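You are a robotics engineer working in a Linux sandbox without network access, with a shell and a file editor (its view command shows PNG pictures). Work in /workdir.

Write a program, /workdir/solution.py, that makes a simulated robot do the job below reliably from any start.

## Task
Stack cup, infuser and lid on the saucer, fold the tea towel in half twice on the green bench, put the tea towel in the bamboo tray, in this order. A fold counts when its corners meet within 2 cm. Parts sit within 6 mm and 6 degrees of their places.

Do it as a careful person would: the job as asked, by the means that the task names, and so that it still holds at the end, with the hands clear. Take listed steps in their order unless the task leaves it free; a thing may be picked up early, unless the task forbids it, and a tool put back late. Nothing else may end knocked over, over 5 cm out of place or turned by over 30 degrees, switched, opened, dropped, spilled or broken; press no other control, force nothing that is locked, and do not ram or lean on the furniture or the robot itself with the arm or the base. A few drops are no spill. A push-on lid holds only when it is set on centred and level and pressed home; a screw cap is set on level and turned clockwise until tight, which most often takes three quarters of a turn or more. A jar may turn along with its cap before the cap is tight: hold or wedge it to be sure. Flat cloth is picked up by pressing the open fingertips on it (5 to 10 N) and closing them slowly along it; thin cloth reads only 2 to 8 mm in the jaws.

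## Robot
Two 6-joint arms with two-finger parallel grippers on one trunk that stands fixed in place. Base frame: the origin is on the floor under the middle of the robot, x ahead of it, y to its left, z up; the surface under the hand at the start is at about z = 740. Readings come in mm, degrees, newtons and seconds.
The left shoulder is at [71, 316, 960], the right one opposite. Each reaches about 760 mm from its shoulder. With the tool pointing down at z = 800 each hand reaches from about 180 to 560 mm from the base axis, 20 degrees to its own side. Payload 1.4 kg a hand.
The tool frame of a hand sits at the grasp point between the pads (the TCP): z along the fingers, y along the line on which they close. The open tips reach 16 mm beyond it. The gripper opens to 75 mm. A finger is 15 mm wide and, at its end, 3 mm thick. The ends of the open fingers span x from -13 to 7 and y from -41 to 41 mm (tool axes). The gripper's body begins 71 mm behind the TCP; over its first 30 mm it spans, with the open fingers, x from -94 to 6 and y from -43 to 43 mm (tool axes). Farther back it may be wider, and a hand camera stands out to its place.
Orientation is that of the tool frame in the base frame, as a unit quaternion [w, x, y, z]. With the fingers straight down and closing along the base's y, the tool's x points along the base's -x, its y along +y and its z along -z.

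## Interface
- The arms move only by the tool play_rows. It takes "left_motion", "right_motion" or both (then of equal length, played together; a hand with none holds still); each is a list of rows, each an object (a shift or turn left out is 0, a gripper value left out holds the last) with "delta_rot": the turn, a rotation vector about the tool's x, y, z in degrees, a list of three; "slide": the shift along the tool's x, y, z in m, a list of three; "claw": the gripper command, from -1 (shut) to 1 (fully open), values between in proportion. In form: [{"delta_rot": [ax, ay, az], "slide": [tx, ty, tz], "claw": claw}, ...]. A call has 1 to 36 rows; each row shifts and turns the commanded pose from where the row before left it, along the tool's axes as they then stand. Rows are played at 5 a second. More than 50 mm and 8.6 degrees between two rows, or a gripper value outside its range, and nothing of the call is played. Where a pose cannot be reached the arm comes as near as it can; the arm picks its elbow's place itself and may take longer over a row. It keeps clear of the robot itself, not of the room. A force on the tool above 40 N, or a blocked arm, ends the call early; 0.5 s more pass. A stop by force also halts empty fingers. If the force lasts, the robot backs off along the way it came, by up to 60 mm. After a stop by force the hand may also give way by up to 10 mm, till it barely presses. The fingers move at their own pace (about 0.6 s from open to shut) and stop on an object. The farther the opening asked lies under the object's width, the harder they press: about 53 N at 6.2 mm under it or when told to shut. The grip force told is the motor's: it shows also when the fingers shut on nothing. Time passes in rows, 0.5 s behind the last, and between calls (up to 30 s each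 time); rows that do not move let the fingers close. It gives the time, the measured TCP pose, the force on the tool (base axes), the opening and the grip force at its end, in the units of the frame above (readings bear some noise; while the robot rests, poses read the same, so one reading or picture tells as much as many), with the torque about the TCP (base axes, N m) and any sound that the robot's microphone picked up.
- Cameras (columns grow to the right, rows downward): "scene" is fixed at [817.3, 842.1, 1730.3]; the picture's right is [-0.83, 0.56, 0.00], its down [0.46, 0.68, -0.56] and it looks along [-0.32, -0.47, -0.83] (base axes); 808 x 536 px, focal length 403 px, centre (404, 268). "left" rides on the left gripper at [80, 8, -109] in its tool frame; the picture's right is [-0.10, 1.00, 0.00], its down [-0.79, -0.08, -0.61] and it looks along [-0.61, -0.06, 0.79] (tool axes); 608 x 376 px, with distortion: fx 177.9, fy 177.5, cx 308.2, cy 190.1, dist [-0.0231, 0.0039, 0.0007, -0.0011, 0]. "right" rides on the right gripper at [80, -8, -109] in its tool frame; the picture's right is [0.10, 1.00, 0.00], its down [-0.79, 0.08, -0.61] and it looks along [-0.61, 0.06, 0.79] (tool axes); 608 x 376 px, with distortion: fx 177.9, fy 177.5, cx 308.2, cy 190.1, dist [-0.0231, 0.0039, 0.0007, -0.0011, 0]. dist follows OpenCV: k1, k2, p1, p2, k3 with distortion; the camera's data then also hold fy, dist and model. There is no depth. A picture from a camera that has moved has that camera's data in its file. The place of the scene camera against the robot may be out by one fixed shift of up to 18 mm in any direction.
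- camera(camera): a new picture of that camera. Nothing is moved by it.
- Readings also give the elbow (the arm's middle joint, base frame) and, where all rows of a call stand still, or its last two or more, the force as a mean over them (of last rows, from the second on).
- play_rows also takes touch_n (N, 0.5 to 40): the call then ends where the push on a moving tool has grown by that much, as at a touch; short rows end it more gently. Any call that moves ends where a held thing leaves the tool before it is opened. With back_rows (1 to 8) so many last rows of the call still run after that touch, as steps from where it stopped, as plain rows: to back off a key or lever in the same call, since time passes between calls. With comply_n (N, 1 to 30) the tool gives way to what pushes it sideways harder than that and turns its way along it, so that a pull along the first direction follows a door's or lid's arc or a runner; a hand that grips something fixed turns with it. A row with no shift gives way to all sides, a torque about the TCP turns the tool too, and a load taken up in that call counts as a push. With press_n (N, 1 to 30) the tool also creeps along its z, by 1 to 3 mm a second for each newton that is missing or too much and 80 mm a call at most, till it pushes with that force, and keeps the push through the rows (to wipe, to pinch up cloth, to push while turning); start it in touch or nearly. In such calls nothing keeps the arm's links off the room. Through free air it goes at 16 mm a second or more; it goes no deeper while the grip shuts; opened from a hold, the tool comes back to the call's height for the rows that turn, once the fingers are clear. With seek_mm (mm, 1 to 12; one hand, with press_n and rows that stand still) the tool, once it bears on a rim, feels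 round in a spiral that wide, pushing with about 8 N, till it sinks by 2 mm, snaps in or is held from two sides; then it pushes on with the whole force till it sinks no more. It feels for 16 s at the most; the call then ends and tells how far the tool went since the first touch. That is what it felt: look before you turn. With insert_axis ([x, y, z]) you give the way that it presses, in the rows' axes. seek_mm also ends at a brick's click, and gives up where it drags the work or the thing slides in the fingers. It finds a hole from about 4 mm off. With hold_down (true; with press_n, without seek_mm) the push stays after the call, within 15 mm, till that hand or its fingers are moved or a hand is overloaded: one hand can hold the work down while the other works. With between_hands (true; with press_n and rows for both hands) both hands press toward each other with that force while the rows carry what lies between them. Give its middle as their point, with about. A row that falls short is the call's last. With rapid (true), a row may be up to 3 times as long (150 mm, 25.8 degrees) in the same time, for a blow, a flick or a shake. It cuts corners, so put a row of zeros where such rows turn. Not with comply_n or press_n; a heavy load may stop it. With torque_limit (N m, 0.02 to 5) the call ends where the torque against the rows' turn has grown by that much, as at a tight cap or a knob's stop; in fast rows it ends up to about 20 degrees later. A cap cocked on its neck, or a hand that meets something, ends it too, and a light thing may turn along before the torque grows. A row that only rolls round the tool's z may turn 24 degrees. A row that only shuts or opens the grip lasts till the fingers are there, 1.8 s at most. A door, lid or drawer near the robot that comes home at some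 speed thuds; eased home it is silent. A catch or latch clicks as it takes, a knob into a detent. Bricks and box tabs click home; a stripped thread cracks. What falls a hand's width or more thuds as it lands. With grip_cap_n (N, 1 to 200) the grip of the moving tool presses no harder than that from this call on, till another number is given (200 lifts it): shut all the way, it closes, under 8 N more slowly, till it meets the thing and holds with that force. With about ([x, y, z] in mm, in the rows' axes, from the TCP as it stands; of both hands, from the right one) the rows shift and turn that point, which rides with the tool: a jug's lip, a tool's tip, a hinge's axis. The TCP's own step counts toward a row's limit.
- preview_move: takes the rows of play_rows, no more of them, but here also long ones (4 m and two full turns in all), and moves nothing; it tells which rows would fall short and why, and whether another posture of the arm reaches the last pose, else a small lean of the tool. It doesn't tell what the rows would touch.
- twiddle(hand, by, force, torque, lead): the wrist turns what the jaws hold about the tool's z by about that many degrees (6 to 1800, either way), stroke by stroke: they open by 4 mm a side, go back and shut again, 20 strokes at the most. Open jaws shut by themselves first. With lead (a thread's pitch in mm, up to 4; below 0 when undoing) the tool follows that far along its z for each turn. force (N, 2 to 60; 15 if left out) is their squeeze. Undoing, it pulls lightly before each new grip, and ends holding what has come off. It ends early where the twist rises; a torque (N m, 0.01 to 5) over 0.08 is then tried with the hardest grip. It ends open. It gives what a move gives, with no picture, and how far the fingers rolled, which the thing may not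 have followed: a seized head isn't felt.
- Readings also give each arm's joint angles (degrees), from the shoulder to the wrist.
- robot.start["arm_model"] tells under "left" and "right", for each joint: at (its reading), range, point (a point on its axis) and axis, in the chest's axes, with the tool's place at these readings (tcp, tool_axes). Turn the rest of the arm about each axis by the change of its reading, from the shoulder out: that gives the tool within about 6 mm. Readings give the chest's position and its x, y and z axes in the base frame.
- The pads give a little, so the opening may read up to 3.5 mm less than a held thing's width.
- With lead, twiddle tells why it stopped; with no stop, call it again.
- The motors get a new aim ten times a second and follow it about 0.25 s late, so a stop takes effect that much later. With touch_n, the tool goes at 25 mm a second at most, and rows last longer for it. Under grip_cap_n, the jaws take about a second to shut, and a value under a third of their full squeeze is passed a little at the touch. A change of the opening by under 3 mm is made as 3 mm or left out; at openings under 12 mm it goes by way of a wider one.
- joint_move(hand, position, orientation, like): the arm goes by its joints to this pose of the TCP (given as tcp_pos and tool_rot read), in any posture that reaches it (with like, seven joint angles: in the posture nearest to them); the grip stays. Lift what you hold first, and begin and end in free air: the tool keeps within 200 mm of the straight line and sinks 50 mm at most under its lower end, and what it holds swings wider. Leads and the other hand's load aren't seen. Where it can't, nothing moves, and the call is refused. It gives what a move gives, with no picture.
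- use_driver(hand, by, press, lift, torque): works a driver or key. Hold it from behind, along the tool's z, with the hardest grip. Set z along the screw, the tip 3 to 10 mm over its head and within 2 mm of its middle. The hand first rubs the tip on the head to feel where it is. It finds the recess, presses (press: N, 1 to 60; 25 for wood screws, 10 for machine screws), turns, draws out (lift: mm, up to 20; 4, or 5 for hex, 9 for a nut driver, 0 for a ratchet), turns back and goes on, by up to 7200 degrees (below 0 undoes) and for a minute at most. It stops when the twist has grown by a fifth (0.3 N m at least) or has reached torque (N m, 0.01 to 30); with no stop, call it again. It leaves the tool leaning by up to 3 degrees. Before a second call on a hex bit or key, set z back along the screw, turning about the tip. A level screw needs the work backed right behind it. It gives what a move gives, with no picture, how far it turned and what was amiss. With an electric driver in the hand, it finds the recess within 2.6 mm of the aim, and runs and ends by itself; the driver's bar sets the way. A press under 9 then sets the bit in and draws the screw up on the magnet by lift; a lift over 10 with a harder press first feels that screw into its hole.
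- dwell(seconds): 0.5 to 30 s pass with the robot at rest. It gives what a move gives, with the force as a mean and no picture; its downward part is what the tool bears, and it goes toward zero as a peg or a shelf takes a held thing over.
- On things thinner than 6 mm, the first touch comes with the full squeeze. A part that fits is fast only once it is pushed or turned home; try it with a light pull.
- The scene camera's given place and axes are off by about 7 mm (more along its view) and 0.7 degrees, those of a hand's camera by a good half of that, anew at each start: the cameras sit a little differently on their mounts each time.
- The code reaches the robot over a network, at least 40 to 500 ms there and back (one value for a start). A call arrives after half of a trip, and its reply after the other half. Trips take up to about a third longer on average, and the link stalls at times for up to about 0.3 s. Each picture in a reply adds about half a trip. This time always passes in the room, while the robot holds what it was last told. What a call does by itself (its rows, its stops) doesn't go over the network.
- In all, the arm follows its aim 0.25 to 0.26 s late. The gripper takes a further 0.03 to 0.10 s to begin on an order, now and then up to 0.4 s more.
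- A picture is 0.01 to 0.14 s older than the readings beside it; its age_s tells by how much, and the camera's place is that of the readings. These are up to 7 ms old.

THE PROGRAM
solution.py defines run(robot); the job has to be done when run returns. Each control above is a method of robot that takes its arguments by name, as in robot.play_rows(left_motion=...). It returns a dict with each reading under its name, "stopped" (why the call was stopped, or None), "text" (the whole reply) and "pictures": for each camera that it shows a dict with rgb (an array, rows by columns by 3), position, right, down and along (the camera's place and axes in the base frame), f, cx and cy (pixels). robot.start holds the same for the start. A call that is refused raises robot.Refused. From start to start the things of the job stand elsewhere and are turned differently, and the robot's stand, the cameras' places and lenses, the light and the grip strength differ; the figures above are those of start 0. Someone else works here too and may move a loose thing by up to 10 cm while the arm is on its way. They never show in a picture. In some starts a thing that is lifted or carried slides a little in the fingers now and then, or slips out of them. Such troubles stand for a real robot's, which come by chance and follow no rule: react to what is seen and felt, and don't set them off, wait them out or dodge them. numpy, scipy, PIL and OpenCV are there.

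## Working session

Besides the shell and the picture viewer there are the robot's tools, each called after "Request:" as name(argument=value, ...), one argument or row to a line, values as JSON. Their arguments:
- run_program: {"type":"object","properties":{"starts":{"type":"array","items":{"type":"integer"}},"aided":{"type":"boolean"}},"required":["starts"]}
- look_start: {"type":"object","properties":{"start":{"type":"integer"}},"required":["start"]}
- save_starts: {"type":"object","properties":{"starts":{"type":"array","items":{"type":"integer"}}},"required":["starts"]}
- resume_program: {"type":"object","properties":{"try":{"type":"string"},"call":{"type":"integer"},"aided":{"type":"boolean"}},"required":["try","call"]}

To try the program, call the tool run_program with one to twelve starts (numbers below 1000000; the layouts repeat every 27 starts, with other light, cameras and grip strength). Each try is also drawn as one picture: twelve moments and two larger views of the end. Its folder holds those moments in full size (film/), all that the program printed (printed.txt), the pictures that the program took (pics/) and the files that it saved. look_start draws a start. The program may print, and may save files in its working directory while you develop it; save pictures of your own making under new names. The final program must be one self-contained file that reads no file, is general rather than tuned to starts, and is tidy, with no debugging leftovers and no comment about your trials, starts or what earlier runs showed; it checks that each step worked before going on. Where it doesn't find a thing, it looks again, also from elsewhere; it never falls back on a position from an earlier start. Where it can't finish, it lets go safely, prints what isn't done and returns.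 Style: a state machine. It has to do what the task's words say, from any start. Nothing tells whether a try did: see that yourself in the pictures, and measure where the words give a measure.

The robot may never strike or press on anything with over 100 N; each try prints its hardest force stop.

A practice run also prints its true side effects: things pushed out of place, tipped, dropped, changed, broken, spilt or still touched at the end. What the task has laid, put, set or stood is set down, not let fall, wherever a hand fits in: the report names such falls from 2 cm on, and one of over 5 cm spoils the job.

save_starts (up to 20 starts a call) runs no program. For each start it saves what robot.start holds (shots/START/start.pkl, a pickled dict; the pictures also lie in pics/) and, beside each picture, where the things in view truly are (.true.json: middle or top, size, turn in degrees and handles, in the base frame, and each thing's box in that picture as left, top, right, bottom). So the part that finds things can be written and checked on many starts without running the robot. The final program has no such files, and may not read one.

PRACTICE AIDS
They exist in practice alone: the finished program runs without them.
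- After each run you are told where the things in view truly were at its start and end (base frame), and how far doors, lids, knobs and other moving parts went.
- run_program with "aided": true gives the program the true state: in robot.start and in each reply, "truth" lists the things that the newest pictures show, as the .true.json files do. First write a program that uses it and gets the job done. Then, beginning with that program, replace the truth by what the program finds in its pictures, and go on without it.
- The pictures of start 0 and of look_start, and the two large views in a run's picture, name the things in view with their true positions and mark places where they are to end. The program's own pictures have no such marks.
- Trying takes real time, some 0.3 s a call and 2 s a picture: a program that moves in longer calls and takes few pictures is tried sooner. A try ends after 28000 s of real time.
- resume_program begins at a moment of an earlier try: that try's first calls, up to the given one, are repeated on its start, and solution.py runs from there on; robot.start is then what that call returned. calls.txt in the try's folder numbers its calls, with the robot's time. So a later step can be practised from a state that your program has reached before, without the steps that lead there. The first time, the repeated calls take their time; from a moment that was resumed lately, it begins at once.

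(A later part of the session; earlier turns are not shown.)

```bash
cd /workdir; cat src/g_towel.py
```

```text
# ---------------------------------------------------------------------------- folding

PINCH_OPENING, PINCH_PRESS = 48.0, 7.5
NEAREST_HEM, SPINE_Y = 294.0, 40.0
PINCH_INSET = 35.0
SLACK = 35.0
LEDGE = 5.5
BITE, BITE_HEIGHT = 48.0, 7.0
# Stations of a crease on its way down: how far before its end, how high, and the hands' lean.
FIRST_ARC = ((235, 258, 0), (205, 228, 0), (185, 215, 0), (215, 200, 0), (195, 185, 0),
             (140, 150, 0), (70, 95, 0), (35, 50, 0), (22, 24, 0))
SECOND_ARC = ((209, 167, 0), (185, 135, 4), (120, 99, 16), (75, 52, 32), (50, 26, 40),
              (20, 22, 40), (0, 6, 40))
TRAY_ARC = ((255, 285), (245, 245), (190, 220), (100, 160), (35, 85), (8, 35), (0, 18))
LEANS = sorted((0.4 * abs(about) + abs(across) + 1e-3 * (about ** 2 + across ** 2), about, across)
               for about in range(-60, 61, 4) for across in range(-32, 33, 4))
SKEWS = sorted((0.5 * abs(tilt) + abs(yaw), tilt, yaw) for tilt in range(0, 21, 2)
               for yaw in range(-18, 19, 3))


def on_tips(point, height, R):
    """The tool's pose with its fingertips so high over a place."""
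    return Pose(at(point, height) - TIP * R[:, 2], R)


def tips(pose):
    return pose.apply([0, 0, TIP])


def raised(poses, height):
    return {hand: pose.shifted(height * UP) for hand, pose in poses.items()}


def direct(poses):
    return {hand: [pose] for hand, pose in poses.items()}


class Folder:
    """Folds the towel: both hands lift each fold by the ends of its crease and lay it down.

    The first fold leaves a narrow ledge of the lower layer uncovered, so that the second pinch
    gets hold of that layer too."""

    def __init__(self, body, stacker):
        self.body, self.stacker = body, stacker
        self.towel = self.tray = self.size = self.grasps = self.check = None
        self.folds = 0

    @property
    def near_hem(self):
        """How near the towel may lie: on the bench, and with room for a hand beside the trunk."""
        return max(self.body.calibration.bench.p[0] - BENCH_HALF[0] + 15, NEAREST_HEM)

    @property
    def lane(self):
        """From where to where the bench is free between the tray and the saucer."""
        return self.tray.corners[:, 1].max(), self.stacker.where[SAUCER].p[1] - SAUCER.radius

    def blocks(self):
        if self.tray is None:
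            return self.stacker.blocks()
        half = np.ptp(self.tray.corners, axis=0)[:2] / 2
        return self.stacker.blocks() + [Block(self.tray.middle, half, 0.0, BENCH_Z + TRAY_HEIGHT)]

    def look(self, *names):
        pictures = [self.body.look(name) for name in names or (*HANDS, "scene")]
        for part, pose in self.stacker.where.items():
            part.hide(pictures, pose)
        return pictures

    def find_towel(self, pictures):
        towel = Outline.find(pictures, self.body.calibration.bench, "cloth", 1.0, "blue")
        if towel is None:
            raise Trouble("the towel is not to be seen")
        self.towel = towel
        note("towel", towel)

    def find_tray(self, pictures):
        tray = Outline.find(pictures, self.body.calibration.bench, "wood", TRAY_HEIGHT)
        if tray is None:
            raise Trouble("the tray is not to be seen")
        self.tray = tray
        note("tray", tray)

    def survey(self, ahead=0.0):
        """Find the towel and the tray from above."""
        middle = 0.5 * self.body.calibration.bench.p[1] - 30
        self.body.travel({hand: self.reaching(hand, [310 + ahead, middle + 220 * SIDE[hand]], 220,
                                              pointing_down(-10 * SIDE[hand]), towards(0))
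                          for hand in HANDS}, self.blocks(), PINCH_OPENING)
        pictures = self.look()
        self.find_tray(pictures)
        self.find_towel(pictures)
        if not self.folds:
            self.size = np.array([self.towel.depths.mean(), self.towel.widths.mean()])

    def look_again(self):
        """Take new pictures, and make sure that the towel has stayed where it was."""
        was, pictures = self.towel, self.look()
        self.find_towel(pictures)
        if norm(self.towel.corners - was.corners).max() > 25:
            raise Trouble("the towel is not where it was")
        return dict(zip(HANDS, pictures))

    def reaching(self, hand, point, height, R, axis):
        """The pose in reach that is nearest to the one wished.

        It leans about the given axis rather than across it."""
        for _, about, across in LEANS:
            pose = on_tips(point, height, turn(about * axis) @ turn(across * np.cross(axis, UP)) @ R)
            if self.body.reaches(hand, pose):
                return pose
        raise Trouble(f"a place is out of the {hand} hand's reach")

    def touching(self, hand, point, yaw, tilt):
        """The pose in reach that is nearest to the one wished and has both fingertips down."""
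        for _, more, skew in SKEWS:
            pose = on_tips(point, 0, pointing_down(yaw + skew, tilt + more))
            if self.body.reaches(hand, pose):
                note("skew", hand, more, skew)
                return pose
        raise Trouble(f"the towel is out of the {hand} hand's reach")

    def press(self, poses):
        """Set the open fingertips on the cloth. Returns the options that keep them pressed."""
        body = self.body
        body.lead(direct(raised(poses, 16)))
        body.settle(raised(poses, 14))
        body.move(direct(raised(poses, 5)), speed=40)
        down = unit(sum(-UP @ pose.R for pose in poses.values()))
        pressing = {"press_n": PINCH_PRESS, "insert_axis": down.tolist()}
        body.play({hand: [{}] * 6 for hand in poses}, **pressing)
        note("pressed", *(body.pose(hand).p - pose.p for hand, pose in poses.items()))
        return pressing

    def withdraw(self, hands=HANDS):
        """Take the hands up and to their own sides."""
        for shift in ([0, 0, 45.0], [0, 50, 70.0]):
            self.body.move({hand: [self.body.pose(hand).shifted(np.multiply(shift, [1, SIDE[hand], 1]))]
                            for hand in hands}, speed=150)

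    def shift_needed(self):
        """How the spread towel has to move for both hands to get at its middle line."""
        towel, (right, left) = self.towel, self.lane
        shift = self.near_hem - towel.point(-1, 0)[0]
        half = np.ptp(towel.corners[:, 1]) / 2 + 12
        goal = min(max(np.clip(towel.middle[1], -90, 50), right + half), left - half)
        aside = goal - towel.middle[1]
        needed = not -35 < shift < 7 or towel.middle[1] < -130 and aside > 20
        return needed * np.array([shift + 8 * np.sign(shift), aside, 0.0])

    def slide(self, shift):
        """Draw the towel over the bench, with the fingertips pressed on its leading side."""
        body, ahead = self.body, 0.8 * np.sign(shift[0])
        for tilt in range(0, 46, 3):
            poses = {}
            for hand in HANDS:
                point = self.towel.point(ahead, 0.6 * SIDE[hand])
                poses[hand] = on_tips(point, 0, pointing_down(bearing(hand, point), tilt))
            if all(body.reaches(hand, pose.shifted(way), 20) for hand, pose in poses.items()
                   for way in (0 * UP, 50 * UP, shift, shift + 50 * UP)):
                break
        note("slide", shift, tilt)
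        body.travel(raised(poses, 50), self.blocks(), PINCH_OPENING)
        self.look_again()
        pressing = self.press(poses)
        apart = {hand: [0, 7 * SIDE[hand], 0] for hand in HANDS}
        body.move({hand: [body.pose(hand).shifted(share * (shift + apart[hand])) for share in (0.5, 1)]
                   for hand in HANDS}, speed=50, **pressing)
        body.move(direct(raised({hand: body.pose(hand) for hand in HANDS}, 50)))

    def laying(self, grasps, way, end, arc, leans):
        """The hands' ways from a pinch: up till the towel hangs free, and down along an arc."""
        middle = sum(map(tips, grasps.values())) / 2
        stations = [(middle, 60, 0, 0), (middle, arc[0][1] - 50, 0, 0.5)]
        stations += [(end - before * way, height, lean, 1) for before, height, lean in arc]
        paths = {hand: [] for hand in HANDS}
        for place, height, lean, squared in stations:
            spin = rot_z(-squared * self.towel.yaw)
            axis = spin @ rot_z(self.towel.yaw) @ np.cross(UP, way)
            for hand, grasp in grasps.items():
                offset = spin @ (tips(grasp) - middle)
                R = turn((lean + leans[hand] * (height > 60)) * axis) @ spin @ grasp.R
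                paths[hand].append(self.reaching(hand, place + offset + unit(offset), height, R, axis))
        return paths

    def plan_laying(self, grasps, approach):
        """The first way of laying down, from the best to the easiest, that the arms get through."""
        right, left = self.lane
        if self.folds:
            y = max(sum(map(tips, grasps.values()))[1] / 2, right + 160)
            ways = [(towards(180), [self.near_hem + 45 + out, y, 0], SECOND_ARC, {"left": 0, "right": 0})
                    for out in (0, 20, -20, 40, 60)]
        else:
            y = min(max(SPINE_Y, right + 265), left - 125)
            ways = [(towards(90), [self.near_hem + self.size[0] / 2 + out, y, 0], FIRST_ARC,
                     {"left": lean, "right": -lean / 3})
                    for lean, out in ((0, 0), (15, 0), (30, 0), (30, 20), (42, 20), (42, 40))]
        for way in ways:
            paths = self.laying(grasps, *way)
            room = min(block.gaps(balls(hand, pose, 0.0)).min()
                       for block in self.blocks() for hand in HANDS for pose in paths[hand])
            if room > 3 and self.body.can({hand: approach[hand] + paths[hand] for hand in HANDS}):
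                note("easing", way[1], way[3], *([np.degrees(np.arcsin(-p.R[:, 2] @ way[0])) for p in paths[h]] for h in HANDS))
                return paths
        raise Trouble("the arms would be in each other's way")

    def close_pinch(self, poses, pressing, way, surplus):
        """Shut the pressed fingers, and make sure that they have drawn in both sides of every
        layer and that the side toward way is longer by the surplus."""
        body, towel = self.body, self.towel
        body.grip(HANDS, 0, 10.0, **pressing)
        sides = np.sign((towel.corners - towel.middle) @ way)
        seen = Outline(towel.corners - 14 * sides[:, None] * way).fit(self.look(), "cloth", 1.0, 12.0)
        drawn = sides @ (towel.corners - seen.corners) @ way / 2
        off = [2 * (seen.middle - tips(body.pose(hand))) @ way - surplus for hand in HANDS]
        note("PINCHED", [body.opening(hand) for hand in HANDS], off, drawn, seen)
        if min(map(body.opening, HANDS)) < 0.8 or drawn < 16 or max(map(abs, off)) > 24:
            body.grip(HANDS, PINCH_OPENING, 10.0, **pressing)
            self.withdraw()
            raise Trouble("the pinch did not take the towel well")
        self.grasps = {hand: on_tips(tips(body.pose(hand)), 0, pose.R) for hand, pose in poses.items()}

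    def pinch_first(self):
        """Pinch up a crease a little to the right of the middle, with one hand behind the other."""
        body, share = self.body, 1 - 2 * PINCH_INSET / self.size[0]
        places = {"left": (-share, -SLACK / self.size[1]), "right": (share, -SLACK / self.size[1])}
        poses = {hand: self.touching(hand, self.towel.point(*places[hand]), self.towel.yaw, tilt)
                 for hand, tilt in zip(HANDS, (25, 32))}
        body.travel({hand: self.reaching(hand, tips(pose) + [0, 45 * SIDE[hand], 0], 85, pose.R, towards(0))
                     for hand, pose in poses.items()}, self.blocks(), PINCH_OPENING)
        self.plan_laying(poses, direct(poses))
        checks = []
        for hand, picture in self.look_again().items():
            seen = self.towel.fit([picture], "cloth", 1.0, 4.0)
            poses[hand] = on_tips(seen.point(*places[hand]), 0, poses[hand].R)
            checks.append(cross_section(picture, *seen.side(0.9 * places[hand][0], -1))[1])
        note("aim", *map(tips, poses.values()), checks)
        if checks == [None, None]:
            raise Trouble("the towel's side is not in view")
        self.check = next(check for check in checks[::-1] if check is not None)
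        self.close_pinch(poses, self.press(poses), self.towel.side(0, -1)[1], SLACK)

    def ledge(self, picture, origin, inward):
        """How far the lower layer stands out from under the top one; None if that can't be seen."""
        edge = cross_section(picture, origin, inward)[0]
        check = cross_section(picture, origin + edge * inward, inward)[1]
        return None if check is None else (check - self.check + 10) % CHECK_PERIOD - 10

    def lift(self, paths):
        """Lift the pinched towel, and make sure that both hands still hold it."""
        self.body.lead({hand: path[:3] for hand, path in paths.items()}, speed=120)
        note("hang", [self.body.opening(hand) for hand in HANDS])
        if min(map(self.body.opening, HANDS)) < 0.5:
            raise Trouble("the towel has slipped from a hand")

    def release(self, way):
        body = self.body
        body.grip(HANDS, 26)
        body.move({hand: [body.pose(hand).shifted(6 * way + 25 * UP)] for hand in HANDS}, speed=150)
        self.grasps = None
        self.folds += 1
        self.withdraw()

    def put_down(self):
        """Lower the hands that hold the towel, and let go of it."""
        body, hands, self.grasps = self.body, list(self.grasps), None
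        body.move({hand: [on_tips(tips(body.pose(hand)), TRAY_HEIGHT + 5, body.pose(hand).R)]
                   for hand in hands}, speed=80)
        body.grip(hands, PINCH_OPENING)
        self.withdraw(hands)

    def lay_first(self):
        """Lay the towel down folded, and draw its top layer on until the ledge shows under it."""
        body, way = self.body, towards(90)
        paths = self.plan_laying(self.grasps, {hand: [] for hand in HANDS})
        self.lift(paths)
        body.lead({hand: path[3:] for hand, path in paths.items()}, speed=100)
        goals = {hand: path[-1] for hand, path in paths.items()}
        for _ in range(9):
            ledges = {}
            for hand, picture in zip(HANDS, self.look(*HANDS)):
                origin = at(tips(body.pose(hand)), 0) - (self.size[1] - SLACK - 30) / 2 * way
                ledges[hand] = self.ledge(picture, origin + [8 * SIDE[hand], 0, 0], way)
            note("!ledge", *ledges.values(), *(tips(body.pose(hand)) for hand in HANDS))
            known = [ledge for ledge in ledges.values() if ledge is not None]
            if not known or min(known) > LEDGE - 1.5:
                break
            for hand, ledge in ledges.items():
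                step = LEDGE - (np.mean(known) if ledge is None else ledge)
                goals[hand] = goals[hand].shifted(np.clip(step, 0, LEDGE) * way)
            body.settle(goals, 0.7, 2)
        self.release(way)

    def pinch_second(self):
        """Pinch up the middle of the half towel: on its spine, and on the ledge of its open side."""
        body, towel = self.body, self.towel
        poses = {"left": self.touching("left", towel.point(0, 1), towel.yaw - 90, 22),
                 "right": self.touching("right", towel.point(0, -1), towel.yaw + 90, 28)}
        body.travel(raised(poses, 50), self.blocks(), PINCH_OPENING)
        self.plan_laying(poses, direct(poses))
        insets = {"left": 5.0, "right": 2.5}
        for hand, picture in self.look_again().items():
            origin, inward = self.towel.fit([picture], "cloth", 1.0, 4.0).side(0, SIDE[hand])
            edge = cross_section(picture, origin, inward)[0]
            note("side", hand, edge, origin)
            R = poses[hand].R
            poses[hand] = Pose(origin + (edge + insets[hand]) * inward - R @ FINGERTIP[0], R)
        for last in (False, False, True):
            pressing = self.press(poses)
            picture, corner = self.look("right")[0], body.pose("right").apply(FINGERTIP[0])
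            picture.pose = picture.pose.shifted((BENCH_Z + 1 - corner[2]) * UP)
            off = cross_section(picture, at(corner, 0), inward)[0] + insets["right"]
            note("!corner", off, corner)
            if abs(off) < 2 or last:
                break
            poses["right"] = Pose(at(corner, 0) + off * inward - R @ FINGERTIP[0], R)
        self.close_pinch(poses, pressing, -self.towel.ahead, 0.0)

    def lay_second(self):
        """Lay the half towel down folded, and draw its layers taut."""
        paths = self.plan_laying(self.grasps, {hand: [] for hand in HANDS})
        self.lift(paths)
        self.body.lead({hand: path[3:-2] for hand, path in paths.items()}, speed=100)
        self.body.lead({hand: path[-2:] for hand, path in paths.items()}, speed=70)
        self.release(towards(180))

    def lies_folded(self):
        """Whether the towel has the size that its folds should give it, within two centimetres."""
        size = self.size / [max(1, self.folds), 2]
        return max(abs(np.r_[self.towel.depths - size[0], self.towel.widths - size[1]])) < 20

    def bite_pose(self, inner, out, R, opening):
        """The tool's pose with one fingertip on top of the towel and the other beside it."""
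        lean = turn(min(20, heading([opening + 3, BITE_HEIGHT])) * np.cross(UP, out))
        return on_tips(inner, BITE_HEIGHT, lean @ R).shifted(opening / 2 * lean @ out)

    @property
    def diagonal(self):
        """The way from the middle of the folded towel to where its four corners meet."""
        return towards(self.towel.yaw - heading(self.size))

    def bite(self):
        """Take the corner where the four corners meet, so that no layer can slide.

        One fingertip pins the layers, and the other sweeps the corner up against it."""
        body, hand, out = self.body, "right", self.diagonal
        inner = self.towel.corners[1] - BITE * out
        R = self.touching(hand, inner + BITE * out, heading(out) + 90, 0).R
        body.travel({hand: self.bite_pose(inner, out, R, BITE + 16).shifted(75 * UP)},
                    self.blocks(), BITE + 16)
        inner = self.towel.fit([self.look_again()[hand]], "cloth", 5.0, 4.0).corners[1] - BITE * out
        note("bite at", inner + BITE * out, self.towel.corners[1])
        pressing = self.press({hand: self.bite_pose(inner, out, R, BITE + 16).shifted(2 * UP)})
        for _ in range(5):
            widths = np.linspace(body.opening(hand), 0, 1 + max(2, int(body.opening(hand) / 4)))
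            poses = [self.bite_pose(inner, out, R, max(width, 6)) for width in widths]
            if not body.play({hand: list(map(row, poses, poses[1:], widths[1:])) + [{}] * 2}, **pressing):
                break
        note("!BITTEN", body.opening(hand))
        if body.opening(hand) < 1.5:
            body.grip([hand], BITE, 10.0)
            self.withdraw([hand])
            raise Trouble("the fingers did not take the towel's corner")
        self.grasps = {hand: on_tips(inner, 0, R)}

    def put_in_tray(self):
        """Lift the towel by its corner, and lay it out along the tray's diagonal."""
        body, hand, out = self.body, "right", self.diagonal
        inner, R = tips(self.grasps[hand]), self.grasps[hand].R
        about = wrap(self.tray.yaw - self.towel.yaw - 90)
        way = rot_z(about) @ out
        end = self.tray.middle + (norm(self.size) / 4 - 2 - BITE) * way

        def pose(point, height, turned):
            spin = rot_z(turned * about)
            return self.reaching(hand, point, height, spin @ R, spin @ np.cross(UP, out))

        arc = [pose(end - before * way, height, 1) for before, height in TRAY_ARC]
        lifted, top = inner - 130 * out, TRAY_ARC[0][1]
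        body.lead({hand: [pose(inner, 60, 0), pose(inner - 50 * out, 160, 0), pose(lifted, top, 0)]},
                  speed=120)
        note("!hang", body.opening(hand))
        body.lead({hand: [pose((lifted + tips(arc[0])) / 2, top, 0.5), arc[0]]}, speed=120)
        note("!over", body.opening(hand))
        body.lead({hand: arc[1:]}, speed=100)
        note("!laid", body.opening(hand))
        body.grip([hand], 40, 8.0)
        self.grasps, last = None, body.pose(hand)
        body.move({hand: [last.shifted(-50 * last.R[:, 2]), last.shifted(150 * UP - 80 * way)]}, speed=120)
        note("!END")

    def lies_in_tray(self):
        """Whether the towel's outline lies within the tray's."""
        local = (self.towel.corners - self.tray.middle) @ rot_z(self.tray.yaw)
        return (abs(local[:, :2]) < np.array([self.tray.depths.mean(), self.tray.widths.mean()]) / 2).all()
```

```bash
cd /workdir; cat src/h_job.py
```

```text
# ---------------------------------------------------------------------------- the job

TRIES = 4
LOOKOUTS = ((300, 980, 0, 0), (400, 950, 15, 28), (350, 1000, -20, 15), (330, 930, 35, 20))


class Job:
    """The state machine: each state does one step, checks it and returns the next state."""

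    def __init__(self, robot):
        self.body = Body(robot)
        self.stacker = Stacker(self.body)
        self.folder = Folder(self.body, self.stacker)
        self.counts = Counter()
        self.undone = ["stack the tea set", "fold the towel twice", "put the towel in the tray"]

    def once_more(self, what, limit=TRIES):
        """Count a repetition of something, and tell whether it is still within its limit."""
        key = what, self.stacker.stacked, self.folder.folds
        self.counts[key] += 1
        return self.counts[key] < limit

    def run(self, state):
        while state:
            note("state", state.__name__)
            try:
                state = state()
            except (Trouble, self.body.robot.Refused) as trouble:
                print(f"{state.__name__}: {trouble}")
                state = self.recover()
        for step in self.undone:
            print("not done:", step)

    def recover(self):
        """Let go of what is held. Returns the state that looks anew, or None to give up."""
        try:
            if self.stacker.held is not None:
                self.stacker.put_back()
            if self.folder.grasps is not None:
                self.folder.put_down()
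        except (Trouble, self.body.robot.Refused) as trouble:
            print("could not let go:", trouble)
            return None
        if not self.once_more("trouble"):
            return None
        return self.find_parts if self.stacker.stacked < len(STACK) else self.find_towel

    def look_out(self, x, z, yaw, tilt):
        self.body.travel({hand: Pose(np.array([x, 300 * SIDE[hand], z]), pointing_down(yaw * SIDE[hand], tilt))
                          for hand in HANDS}, self.folder.blocks(), FULL_OPENING)
        return [self.body.look(hand) for hand in HANDS]

    def find_parts(self):
        first = self.counts["trouble", self.stacker.stacked, 0]
        pictures = [self.body.look("scene")]
        for k in (first, first + 1):
            pictures += self.look_out(*LOOKOUTS[k % len(LOOKOUTS)])[:1]
        self.stacker.find_all(pictures)
        return self.take_part

    def take_part(self):
        self.stacker.take()
        return self.seat_part

    def seat_part(self):
        self.stacker.seat()
        return self.check_part

    def check_part(self):
        if not self.stacker.sits_well():
            if not self.once_more("seat", 2):
                raise Trouble(f"the {self.stacker.base.name} does not sit well")
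            self.stacker.stacked -= 1
        if self.stacker.stacked < len(STACK):
            return self.take_part
        self.undone.remove("stack the tea set")
        return self.find_towel

    def find_towel(self):
        folder = self.folder
        folder.survey(30.0 * self.counts["trouble", len(STACK), folder.folds])
        note("!FOUND", folder.folds, folder.towel)
        if folder.folds:
            return self.check_fold
        if folder.shift_needed().any() and self.once_more("slide"):
            return self.slide_towel
        return self.first_fold

    def slide_towel(self):
        self.folder.slide(self.folder.shift_needed())
        return self.find_towel

    def first_fold(self):
        self.folder.pinch_first()
        self.folder.lay_first()
        return self.find_towel

    def check_fold(self):
        if not self.folder.lies_folded():
            print("the towel's corners may not meet")
        if self.folder.folds == 1:
            return self.second_fold
        if "fold the towel twice" in self.undone:
            self.undone.remove("fold the towel twice")
        return self.move_towel

    def second_fold(self):
        self.folder.pinch_second()
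        self.folder.lay_second()
        return self.find_towel

    def move_towel(self):
        self.folder.bite()
        self.folder.put_in_tray()
        return self.check_tray

    def check_tray(self):
        self.folder.survey()
        if self.folder.lies_in_tray():
            self.undone.remove("put the towel in the tray")
        return None


def run(robot):
    job = Job(robot)
    job.run(job.find_parts)
```

```bash
cd /workdir; cat src/e_body.py; cat dev/x8.py; cat dev/xr.py; cat dev/full.py dev/cloth.py; cat dev/build.py
```

```text
# ---------------------------------------------------------------------------- moving and looking

ROW_TIME = 0.2
ROWS_PER_CALL = 36
JOINT_SPEED = 55.0


class Trouble(Exception):
    """A step did not go as planned."""


class Block(namedtuple("Block", "middle half rounding top")):
    """Something to keep clear of: a box with rounded sides that reaches up to a height."""

    def gaps(self, some):
        aside = norm(np.maximum(abs(some[:, :2] - self.middle[:2]) - self.half, 0)) - self.rounding
        above = some[:, 2] - self.top
        outside = np.hypot(np.maximum(aside, 0), np.maximum(above, 0))
        return outside + np.minimum(np.maximum(aside, above), 0) - some[:, 3]


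BENCH_BLOCK = Block(np.zeros(2), 5000.0, 0.0, BENCH_Z)
TRUNK_BLOCKS = [Block(BEAM.mean(0), np.ptp(BEAM, axis=0)[:2] / 2, 0.0, BEAM[:, 2].max()),
                *(Block(SHOULDER[hand], 0.0, 52.0, 1000.0) for hand in HANDS)]


def room_for(hand, pose, opening, blocks, fingers=True):
    """How far the hand and its wrist keep from the trunk and from these blocks."""
    some = balls(hand, pose, opening)[0 if fingers else 2 * len(FINGER_BALLS):TOOL_BALLS + 3]
    return min(block.gaps(some).min() for block in blocks + TRUNK_BLOCKS)


def room_between(left, right):
    """How far the arms keep from each other with their tools at these poses."""
    some, others = balls("left", left, 0.0)[:, None], balls("right", right, 0.0)
    return (norm(some[..., :3] - others[:, :3]) - some[..., 3] - others[:, 3]).min()


def swing(hand, start, goal, arch, count):
    """Poses on the way from start to goal by the joints, with the arm raised midway by arch."""
    q0, q1 = inverse(hand, start)[0], inverse(hand, goal)[0]
    path = []
    for t in np.linspace(0, 1, count + 1)[1:-1]:
        lift = arch * np.sin(np.pi * t) ** 0.7 * np.array([0, -1, 0, 0.5, 0, 0])
        q = np.clip(q0 + (q1 - q0) * t + lift, JOINT_LOW + 3, JOINT_HIGH - 3)
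        path.append(forward(hand, q)[0])
    return path + [goal]


def claw(opening):
    return float(np.clip(2 * opening / FULL_OPENING - 1, -1, 1))


def row(start, end, opening=None):
    """The row that leads from one pose to the next."""
    step = start.inverse() @ end
    grip = {} if opening is None else {"claw": claw(opening)}
    return {"slide": (step.p / 1000).tolist(), "delta_rot": turn_of(step.R).tolist(), **grip}


def camera_pose(data):
    u, _, v = np.linalg.svd(np.c_[data["right"], data["down"], data["along"]])
    return Pose(np.array(data["position"], float), u @ v)


class Body:
    """Both arms and all cameras, spoken to in the corrected frame."""

    def __init__(self, robot):
        self.robot, self.state = robot, robot.start
        self.chroma = {}
        pictures = robot.start["pictures"]
        scene = Picture(pictures["scene"], camera_pose(pictures["scene"]))
        scene.hide_beam()
        self.calibration = Calibration(find_bench(scene))
        for name in ("scene",) + HANDS:
            self.develop(name, pictures[name])

    def read(self, hand):
        w, x, y, z = self.state[hand + "_tool_rot"]
        return Pose(np.array(self.state[hand + "_tcp_pos"], float),
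                    Rotation.from_quat([x, y, z, w]).as_matrix())

    def pose(self, hand):
        return self.calibration.true_pose(hand, self.read(hand))

    def opening(self, hand):
        return self.state[hand + "_width"]

    def reaches(self, hand, pose, spare=8.0):
        return in_reach(hand, pose, spare - 25) and in_reach(
            hand, self.calibration.read_pose(hand, pose), spare)

    def look(self, name):
        return self.develop(name, self.robot.camera(camera=name)["pictures"][name])

    def develop(self, name, data):
        """Make a Picture of a camera's data, and learn from it where that camera is."""
        calibration, read = self.calibration, camera_pose(data)
        if name != "scene":
            read = Pose(self.read(name).p, read.R @ CAMERA_MOUNT[name].R.T)
        pose = calibration.camera(name, read)(calibration.x[calibration.PART[name]])
        picture = Picture(data, pose, self.chroma.get(name))
        self.chroma[name] = picture.bench_chroma
        if name != "scene":
            if self.opening(name) > FULL_OPENING - 2 and not calibration.knows_mount(name):
                calibration.fit_fingers(name, picture, self.opening(name))
            picture.hide_hand(calibration.mount(name), self.opening(name))
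        picture.hide_beam()
        for hand in HANDS:
            if hand != name:
                picture.hide_balls(balls(hand, self.pose(hand), self.opening(hand)))
        calibration.fit_bench(name, read, picture)
        return picture

    def play(self, rows, **options):
        """Play rows of equal length for one hand or both. Returns why they stopped early."""
        for first in range(0, len(next(iter(rows.values()))), ROWS_PER_CALL):
            motions = {hand + "_motion": some[first:first + ROWS_PER_CALL]
                       for hand, some in rows.items()}
            self.state = self.robot.play_rows(**motions, **options)
            if self.state["stopped"]:
                return self.state["stopped"]
            if "out of reach" in self.state["text"]:
                return "out of reach"
        return None

    def reads(self, paths):
        """The paths as the arms would read them, each from where its hand stands."""
        return {hand: [self.read(hand)] + [self.calibration.read_pose(hand, pose) for pose in path]
                for hand, path in paths.items()}

    def can(self, paths):
        """Whether the robot would get through these waypoints without meeting itself."""
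        motions = {hand + "_motion": [row(a, b) for a, b in zip(poses, poses[1:])]
                   for hand, poses in self.reads(paths).items()}
        return "fall short" not in self.robot.preview_move(**motions)["text"]

    def move(self, paths, speed=200.0, spin=38.0, opening=None, **options):
        """Lead the hands through their waypoints, in step with each other."""
        reads = self.reads(paths)
        twists = {hand: np.array([a.twist_to(b) for a, b in zip(poses, poses[1:])])
                  for hand, poses in reads.items()}
        seconds = 1e-3
        for hand, poses in reads.items():
            joints = np.diff([inverse(hand, pose)[0] for pose in poses], axis=0)
            seconds = np.maximum(seconds, np.max([norm(twists[hand][:, :3]) / speed,
                                                  norm(twists[hand][:, 3:]) / spin,
                                                  abs(joints).max(1) / JOINT_SPEED], axis=0))
        clock = np.r_[0, np.cumsum(seconds)]
        ticks = np.linspace(0, clock[-1], 1 + int(np.ceil(clock[-1] / ROW_TIME)))
        progress = np.interp(ticks, clock, np.arange(len(clock)))
        legs = np.minimum(progress.astype(int), len(seconds) - 1)
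        rows = {}
        for hand, poses in reads.items():
            steps = [poses[k].nudged((t - k) * twists[hand][k]) for t, k in zip(progress, legs)]
            rows[hand] = [row(a, b, opening) for a, b in zip(steps, steps[1:])]
        return self.play(rows, **options)

    def lead(self, paths, **options):
        """Move, and take an early stop for trouble."""
        stopped = self.move(paths, **options)
        if stopped:
            raise Trouble(f"the arm stopped ({stopped})")

    def settle(self, goals, tolerance=1.0, tries=3):
        """Work off what sag and friction have left between the hands and their goals."""
        for _ in range(tries):
            off = {hand: [goal] for hand, goal in goals.items()
                   if norm(self.pose(hand).p - goal.p) > tolerance}
            if not off or self.move(off, speed=60.0):
                return

    def way_for(self, goals, blocks):
        """Swings to these goals, in an arch that is as high as it has to be; None if there is none."""
        for arch in (0, 6, 12, 20, 30, 42):
            paths = {hand: swing(hand, self.pose(hand), goal, arch, 12)
                     for hand, goal in goals.items()}
            rooms = [[room_for(hand, pose, self.opening(hand), blocks + [BENCH_BLOCK])
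                      for pose in [self.pose(hand)] + path] for hand, path in paths.items()]
            clear = all(min(room) >= min(25, room[0] - 2, room[-1] - 2) for room in rooms)
            if clear and self.can(paths):
                return paths
        return None

    def travel(self, goals, blocks, opening=None):
        """Swing empty hands to their goals: together if they can, else one after the other."""
        for hands in [list(goals)] + [[hand] for hand in goals if len(goals) > 1]:
            paths = self.way_for({hand: goals[hand] for hand in hands}, blocks)
            if paths:
                self.lead(paths, opening=opening)
                rest = {hand: goal for hand, goal in goals.items() if hand not in hands}
                return rest and self.travel(rest, blocks, opening)
        raise Trouble("no free way for the arm")

    def grip(self, hands, opening, pace=12.0, **options):
        """Open or shut the fingers by so many mm a row."""
        for _ in range(5):
            count = max(2, int(max(abs(self.opening(hand) - opening) for hand in hands) / pace))
            rows = {hand: [{"claw": claw(width), "delta_rot": [0, 0, 0.02 * (-1) ** k]} for k, width
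                           in enumerate(np.linspace(self.opening(hand), opening, count + 1)[1:])]
                    + [{}] * 2 for hand in hands}
            if not self.play(rows, **options):
                return
from xr import *
def show(tag,*cams):
    C=peek(tag,*cams)
    if C is None: return print(tag,None)
    n=np.linalg.norm;print(tag,f"GAP {max(n(a-b) for a in C for b in C):.1f}",I(C-C.mean(0)),'at',I(C.mean(0)),'top',peek.t['top_z'],'w',hooks.CTX['rec'].body.opening('right'),hooks.CTX['rec'].last['t'])
def carry(b,f,corner=3,mode='diag',d=48,h=7,F=7.5,side=30,lean=0,drag=38,fwd=20,pick=0,endh=14,look=0,opn=40,pace=8,back=0,off=None,flip=0):
    hooks.CTX['peek']=None;hand='right';core.PINCH_PRESS=F;core.BITE_HEIGHT=h
    def place(t):
        c=t.corners[corner];dg=unit(c-t.corners[(corner+2)%4]);ex=t.ahead*np.sign(dg[0]);ey=np.cross(UP,t.ahead)*np.sign(dg[1])
        if mode=='diag': return c,dg
        if mode=='x': return c-side*ey,ex
        return c-side*ex,ey
    if corner!=1: b.travel({'left':Pose(np.array([300,330.,990]),pointing_down(-20,15))},f.blocks(),48)
    P,out=place(f.towel);yaw=heading(out)+90
    if abs(wrap(yaw-bearing(hand,P)))>90: yaw+=180
    R=f.touching(hand,P,wrap(yaw),0).R
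    b.travel({hand:f.bite_pose(P-d*out,out,R,min(74,d+16)).shifted(75*UP)},f.blocks(),min(74,d+16))
    seen=f.towel.fit([b.look(hand)],'cloth',5.,4.);P=place(seen)[0];inner=P-d*out;print('P',I(P),I(place(f.towel)[0]))
    pressing=f.press({hand:f.bite_pose(inner,out,R,min(74,d+16)).shifted(2*UP)})
    if look: hooks.CTX['rec'].tag='pressed';b.look(hand)
    for _ in range(5):
        W=np.linspace(b.opening(hand),0,1+max(2,int(b.opening(hand)/4)));Q=[f.bite_pose(inner,out,R,max(w,6)) for w in W]
        if not b.play({hand:list(map(row,Q,Q[1:],W[1:]))+[{}]*2},**pressing): break
    show('bit','right')
    mid=f.towel.middle;tail=f.towel.corners[(corner+2)%4];L=norm((inner-tail)[:2]);dg=unit((inner-tail)*[1,1,0])
    about=wrap(f.tray.yaw-f.towel.yaw-90);S=rot_z(about);way=S@dg;end=f.tray.middle+S@(inner-mid)+fwd*way
    if flip:
        way=towards(f.tray.yaw+145.4);about=wrap(heading(way)-heading(-dg));end=f.tray.middle+(norm(inner-mid)+fwd)*way
    def pose(p,z,turned,ln=0):
        s=rot_z(turned*about);ax=s@np.cross(UP,dg)*(1-2*flip);return f.reaching(hand,p,z,turn(ln*ax)@s@R,ax)
    top=L+60;A=[(L+drag+18,top,0),(L+drag+3,L+16,0),(.8*L+drag-5,L-7,.1),(.4*L+.85*drag,.7*L,.4),(.11*L+.8*drag,.37*L,.8),(.65*drag,max(35,endh+5),1),(0,endh,1)]
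    arc=[pose(end-s*way,z,1,k*lean) for s,z,k in A];lifted=inner-.57*L*dg
    print('L',round(L),'leans',I([np.degrees(np.arcsin(-p.R[:,2]@way)) for p in arc]),I([np.degrees(np.arccos(-p.R[2,2])) for p in arc]))
    b.lead({hand:[pose(inner,60,0),pose(inner-.22*L*dg,.7*L,0),pose(lifted,top,0)]},speed=120)
    pass
    b.lead({hand:[pose((lifted+tips(arc[0]))/2,top,.5),arc[0]]},speed=120)
    b.lead({hand:arc[1:]},speed=100);show('laid','right')
    if back: b.move({hand:[b.pose(hand).shifted(-back*way)]},speed=60)
    b.grip([hand],opn,pace);last=b.pose(hand);show('open','right')
    if off:
        for k,(s_,z) in enumerate(off): b.move({hand:[last.shifted(s_*way+z*UP)]},speed=40);show('off','right')
        b.move({hand:[b.pose(hand).shifted(70*UP-40*way)]},speed=120,opening=50);show('end','right');return
    b.move({hand:[last.shifted(-50*last.R[:,2]),last.shifted(170*UP-100*way)]},speed=120);show('end','right')
def drag(b,f,d=55,h=4,F=12,hc=90,low=25,margin=8,at_x=0,sq=0,speed=80,opn=22,over=((55,76),(105,37)),dx=0,check=0):
    hooks.CTX['peek']=None;hand='right';core.PINCH_PRESS=F;core.BITE_HEIGHT=h;f.tray=None
    f.withdraw();f.survey();show('start');t=f.towel;print(hooks.fmt(t),hooks.fmt(f.tray))
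    P,inw=t.side(at_x,-1);out=-inw;R=f.touching(hand,P,t.yaw,0).R;W0=min(74,d+16)
    b.travel({hand:f.bite_pose(P-d*out,out,R,W0).shifted(75*UP)},f.blocks(),W0)
    P=t.fit([b.look(hand)],'cloth',5.,4.).side(at_x,-1)[0];inner=P-d*out
    pressing=f.press({hand:f.bite_pose(inner,out,R,W0).shifted(2*UP)})
    for _ in range(5):
        W=np.linspace(b.opening(hand),sq,1+max(2,int(b.opening(hand)/4)));Q=[f.bite_pose(inner,out,R,max(w,6)) for w in W]
        if not b.play({hand:list(map(row,Q,Q[1:],W[1:]))+[{}]*2},**pressing): break
    show('bit','right')
    wall=f.tray.corners[2:,1].mean();L=t.widths.mean()-d
    end=np.array([np.clip(inner[0],f.tray.middle[0]-45,f.tray.middle[0]+45)+dx,wall-6-margin-L,0])
    def pose(y,z):
        k=np.clip((y-inner[1])/(wall-60-inner[1]),0,1);s=rot_z(-k*t.yaw);return f.reaching(hand,[inner[0]+k*(end[0]-inner[0]),y],z,s@R,towards(0))
    if check: b.lead({hand:[pose(inner[1]+5,45)]},speed=speed);show('up','right')
    b.lead({hand:[pose(inner[1],30+20*check),pose(inner[1]-15,.75*hc),pose(min(wall+45,inner[1]-30),hc),pose(wall-20,hc)]},speed=speed);show('rim','right')
    b.lead({hand:[pose(wall-s,z) for s,z in over]},speed=speed);show('in','right')
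    b.lead({hand:[pose(end[1]+15,low),pose(end[1],14)]},speed=speed);show('laid','right')
    b.grip([hand],opn,6.);last=b.pose(hand)
    b.move({hand:[last.shifted(60*UP),last.shifted([-30,40,170])]},speed=120);show('end','right')
def run(robot): launch(robot,globals())
"""Resume experiments: queue.txt lines = dict(run=..., call=..., do='function', ...)"""
import sys,pickle,glob;sys.path.insert(0,'/workdir/dev')
from core import *
import core,hooks,traceback
from rec import Rec
from hooks import I
def variant():
    import fcntl
    with open('/workdir/dev/queue.txt','r+') as f:
        fcntl.flock(f,fcntl.LOCK_EX);L=f.read().split('\n');f.seek(0);f.truncate();f.write('\n'.join(L[1:]))
    print('VARIANT',L[0]);return eval(L[0])
def restore(robot,run,call,at_=None):
    S=pickle.load(open(f'/workdir/runs/{run}/states.pkl','rb'));x,P,chroma,objs=S[max(k for k in S if k<=(at_ or call))]
    r=Rec(robot);b=r.body=Body.__new__(Body);b.robot=r;b.state=robot.start;b.chroma=chroma;r.log=[None]*call
    b.calibration=Calibration([0,0]);b.calibration.x=x;b.calibration.P=P
    s=Stacker(b);f=Folder(b,s);parts={('part',p.name):p for p in STACK}
    for o,a in zip((s,f),objs): vars(o).update({k:({parts.get(i,i):j for i,j in v.items()} if isinstance(v,dict) else v) for k,v in a.items()})
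    hooks.CTX.update(rec=r,peek=['scene'],objects=[b,s,f]);return r,b,s,f
def peek(tag,*cams):
    r=hooks.CTX['rec'];r.tag=tag
    for c in cams+('scene',): r.camera(camera=c)
    C,t=hooks.truth_corners(r);peek.t=t;return C
def launch(robot,table):
    v=variant();r,b,s,f=restore(robot,v.pop('run'),v.pop('call'),v.pop('at',None))
    try: table[v.pop('do')](b,f,**v)
    except Exception: traceback.print_exc(file=sys.stdout)
    r.save()
import sys;sys.path.insert(0,'/workdir/dev')
from core import *
import core,hooks,traceback
from rec import Rec
def run(robot):
    r=Rec(robot);hooks.CTX.update(rec=r,peek=['scene'] if robot.start.get('truth') else None);job=Job(r);r.body=job.body
    hooks.CTX['objects']=[job.body,job.stacker,job.folder]
    try: job.run(job.find_parts)
    except Exception: traceback.print_exc(file=sys.stdout)
    r.save()
import sys;sys.path.insert(0,'/workdir/dev')
from core import *
import core,hooks,traceback
from rec import Rec
def run(robot):
    r=Rec(robot);hooks.CTX.update(rec=r,peek=['scene']);job=Job(r);b=r.body=job.body;s=job.stacker
    hooks.CTX['objects']=[job.body,job.stacker,job.folder]
    try:
        from tutil import shot,true_foot,NAMES
        import os;T=shot(int(os.getcwd().split('start')[-1])%27)[1]
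        for n,k in NAMES.items(): s.where[getattr(core,k)]=upright(b.calibration.bench.apply(true_foot(T,n)-T['green bench']['top']))
        s.handle=T['infuser cup']['yaw'];s.stacked=4;job.undone.pop(0)
        job.look_out(*LOOKOUTS[1]);job.run(job.find_towel)
    except Exception: traceback.print_exc(file=sys.stdout)
    r.save()
import glob,sys,re
src=''.join(open(f).read() for f in sorted(glob.glob('/workdir/src/[a-z]_*.py')))
open('/workdir/dev/core.py','w').write(src+'\nfrom hooks import note\n')
if len(sys.argv)>1:
    import ast
    lines=src.split('\n');drop=set()
    for n in ast.walk(ast.parse(src)):
        if isinstance(n,ast.Expr) and isinstance(n.value,ast.Call) and getattr(n.value.func,'id','')=='note': drop|=set(range(n.lineno-1,n.end_lineno))
    open('/workdir/solution.py','w').write('\n'.join(l for i,l in enumerate(lines) if i not in drop))
```

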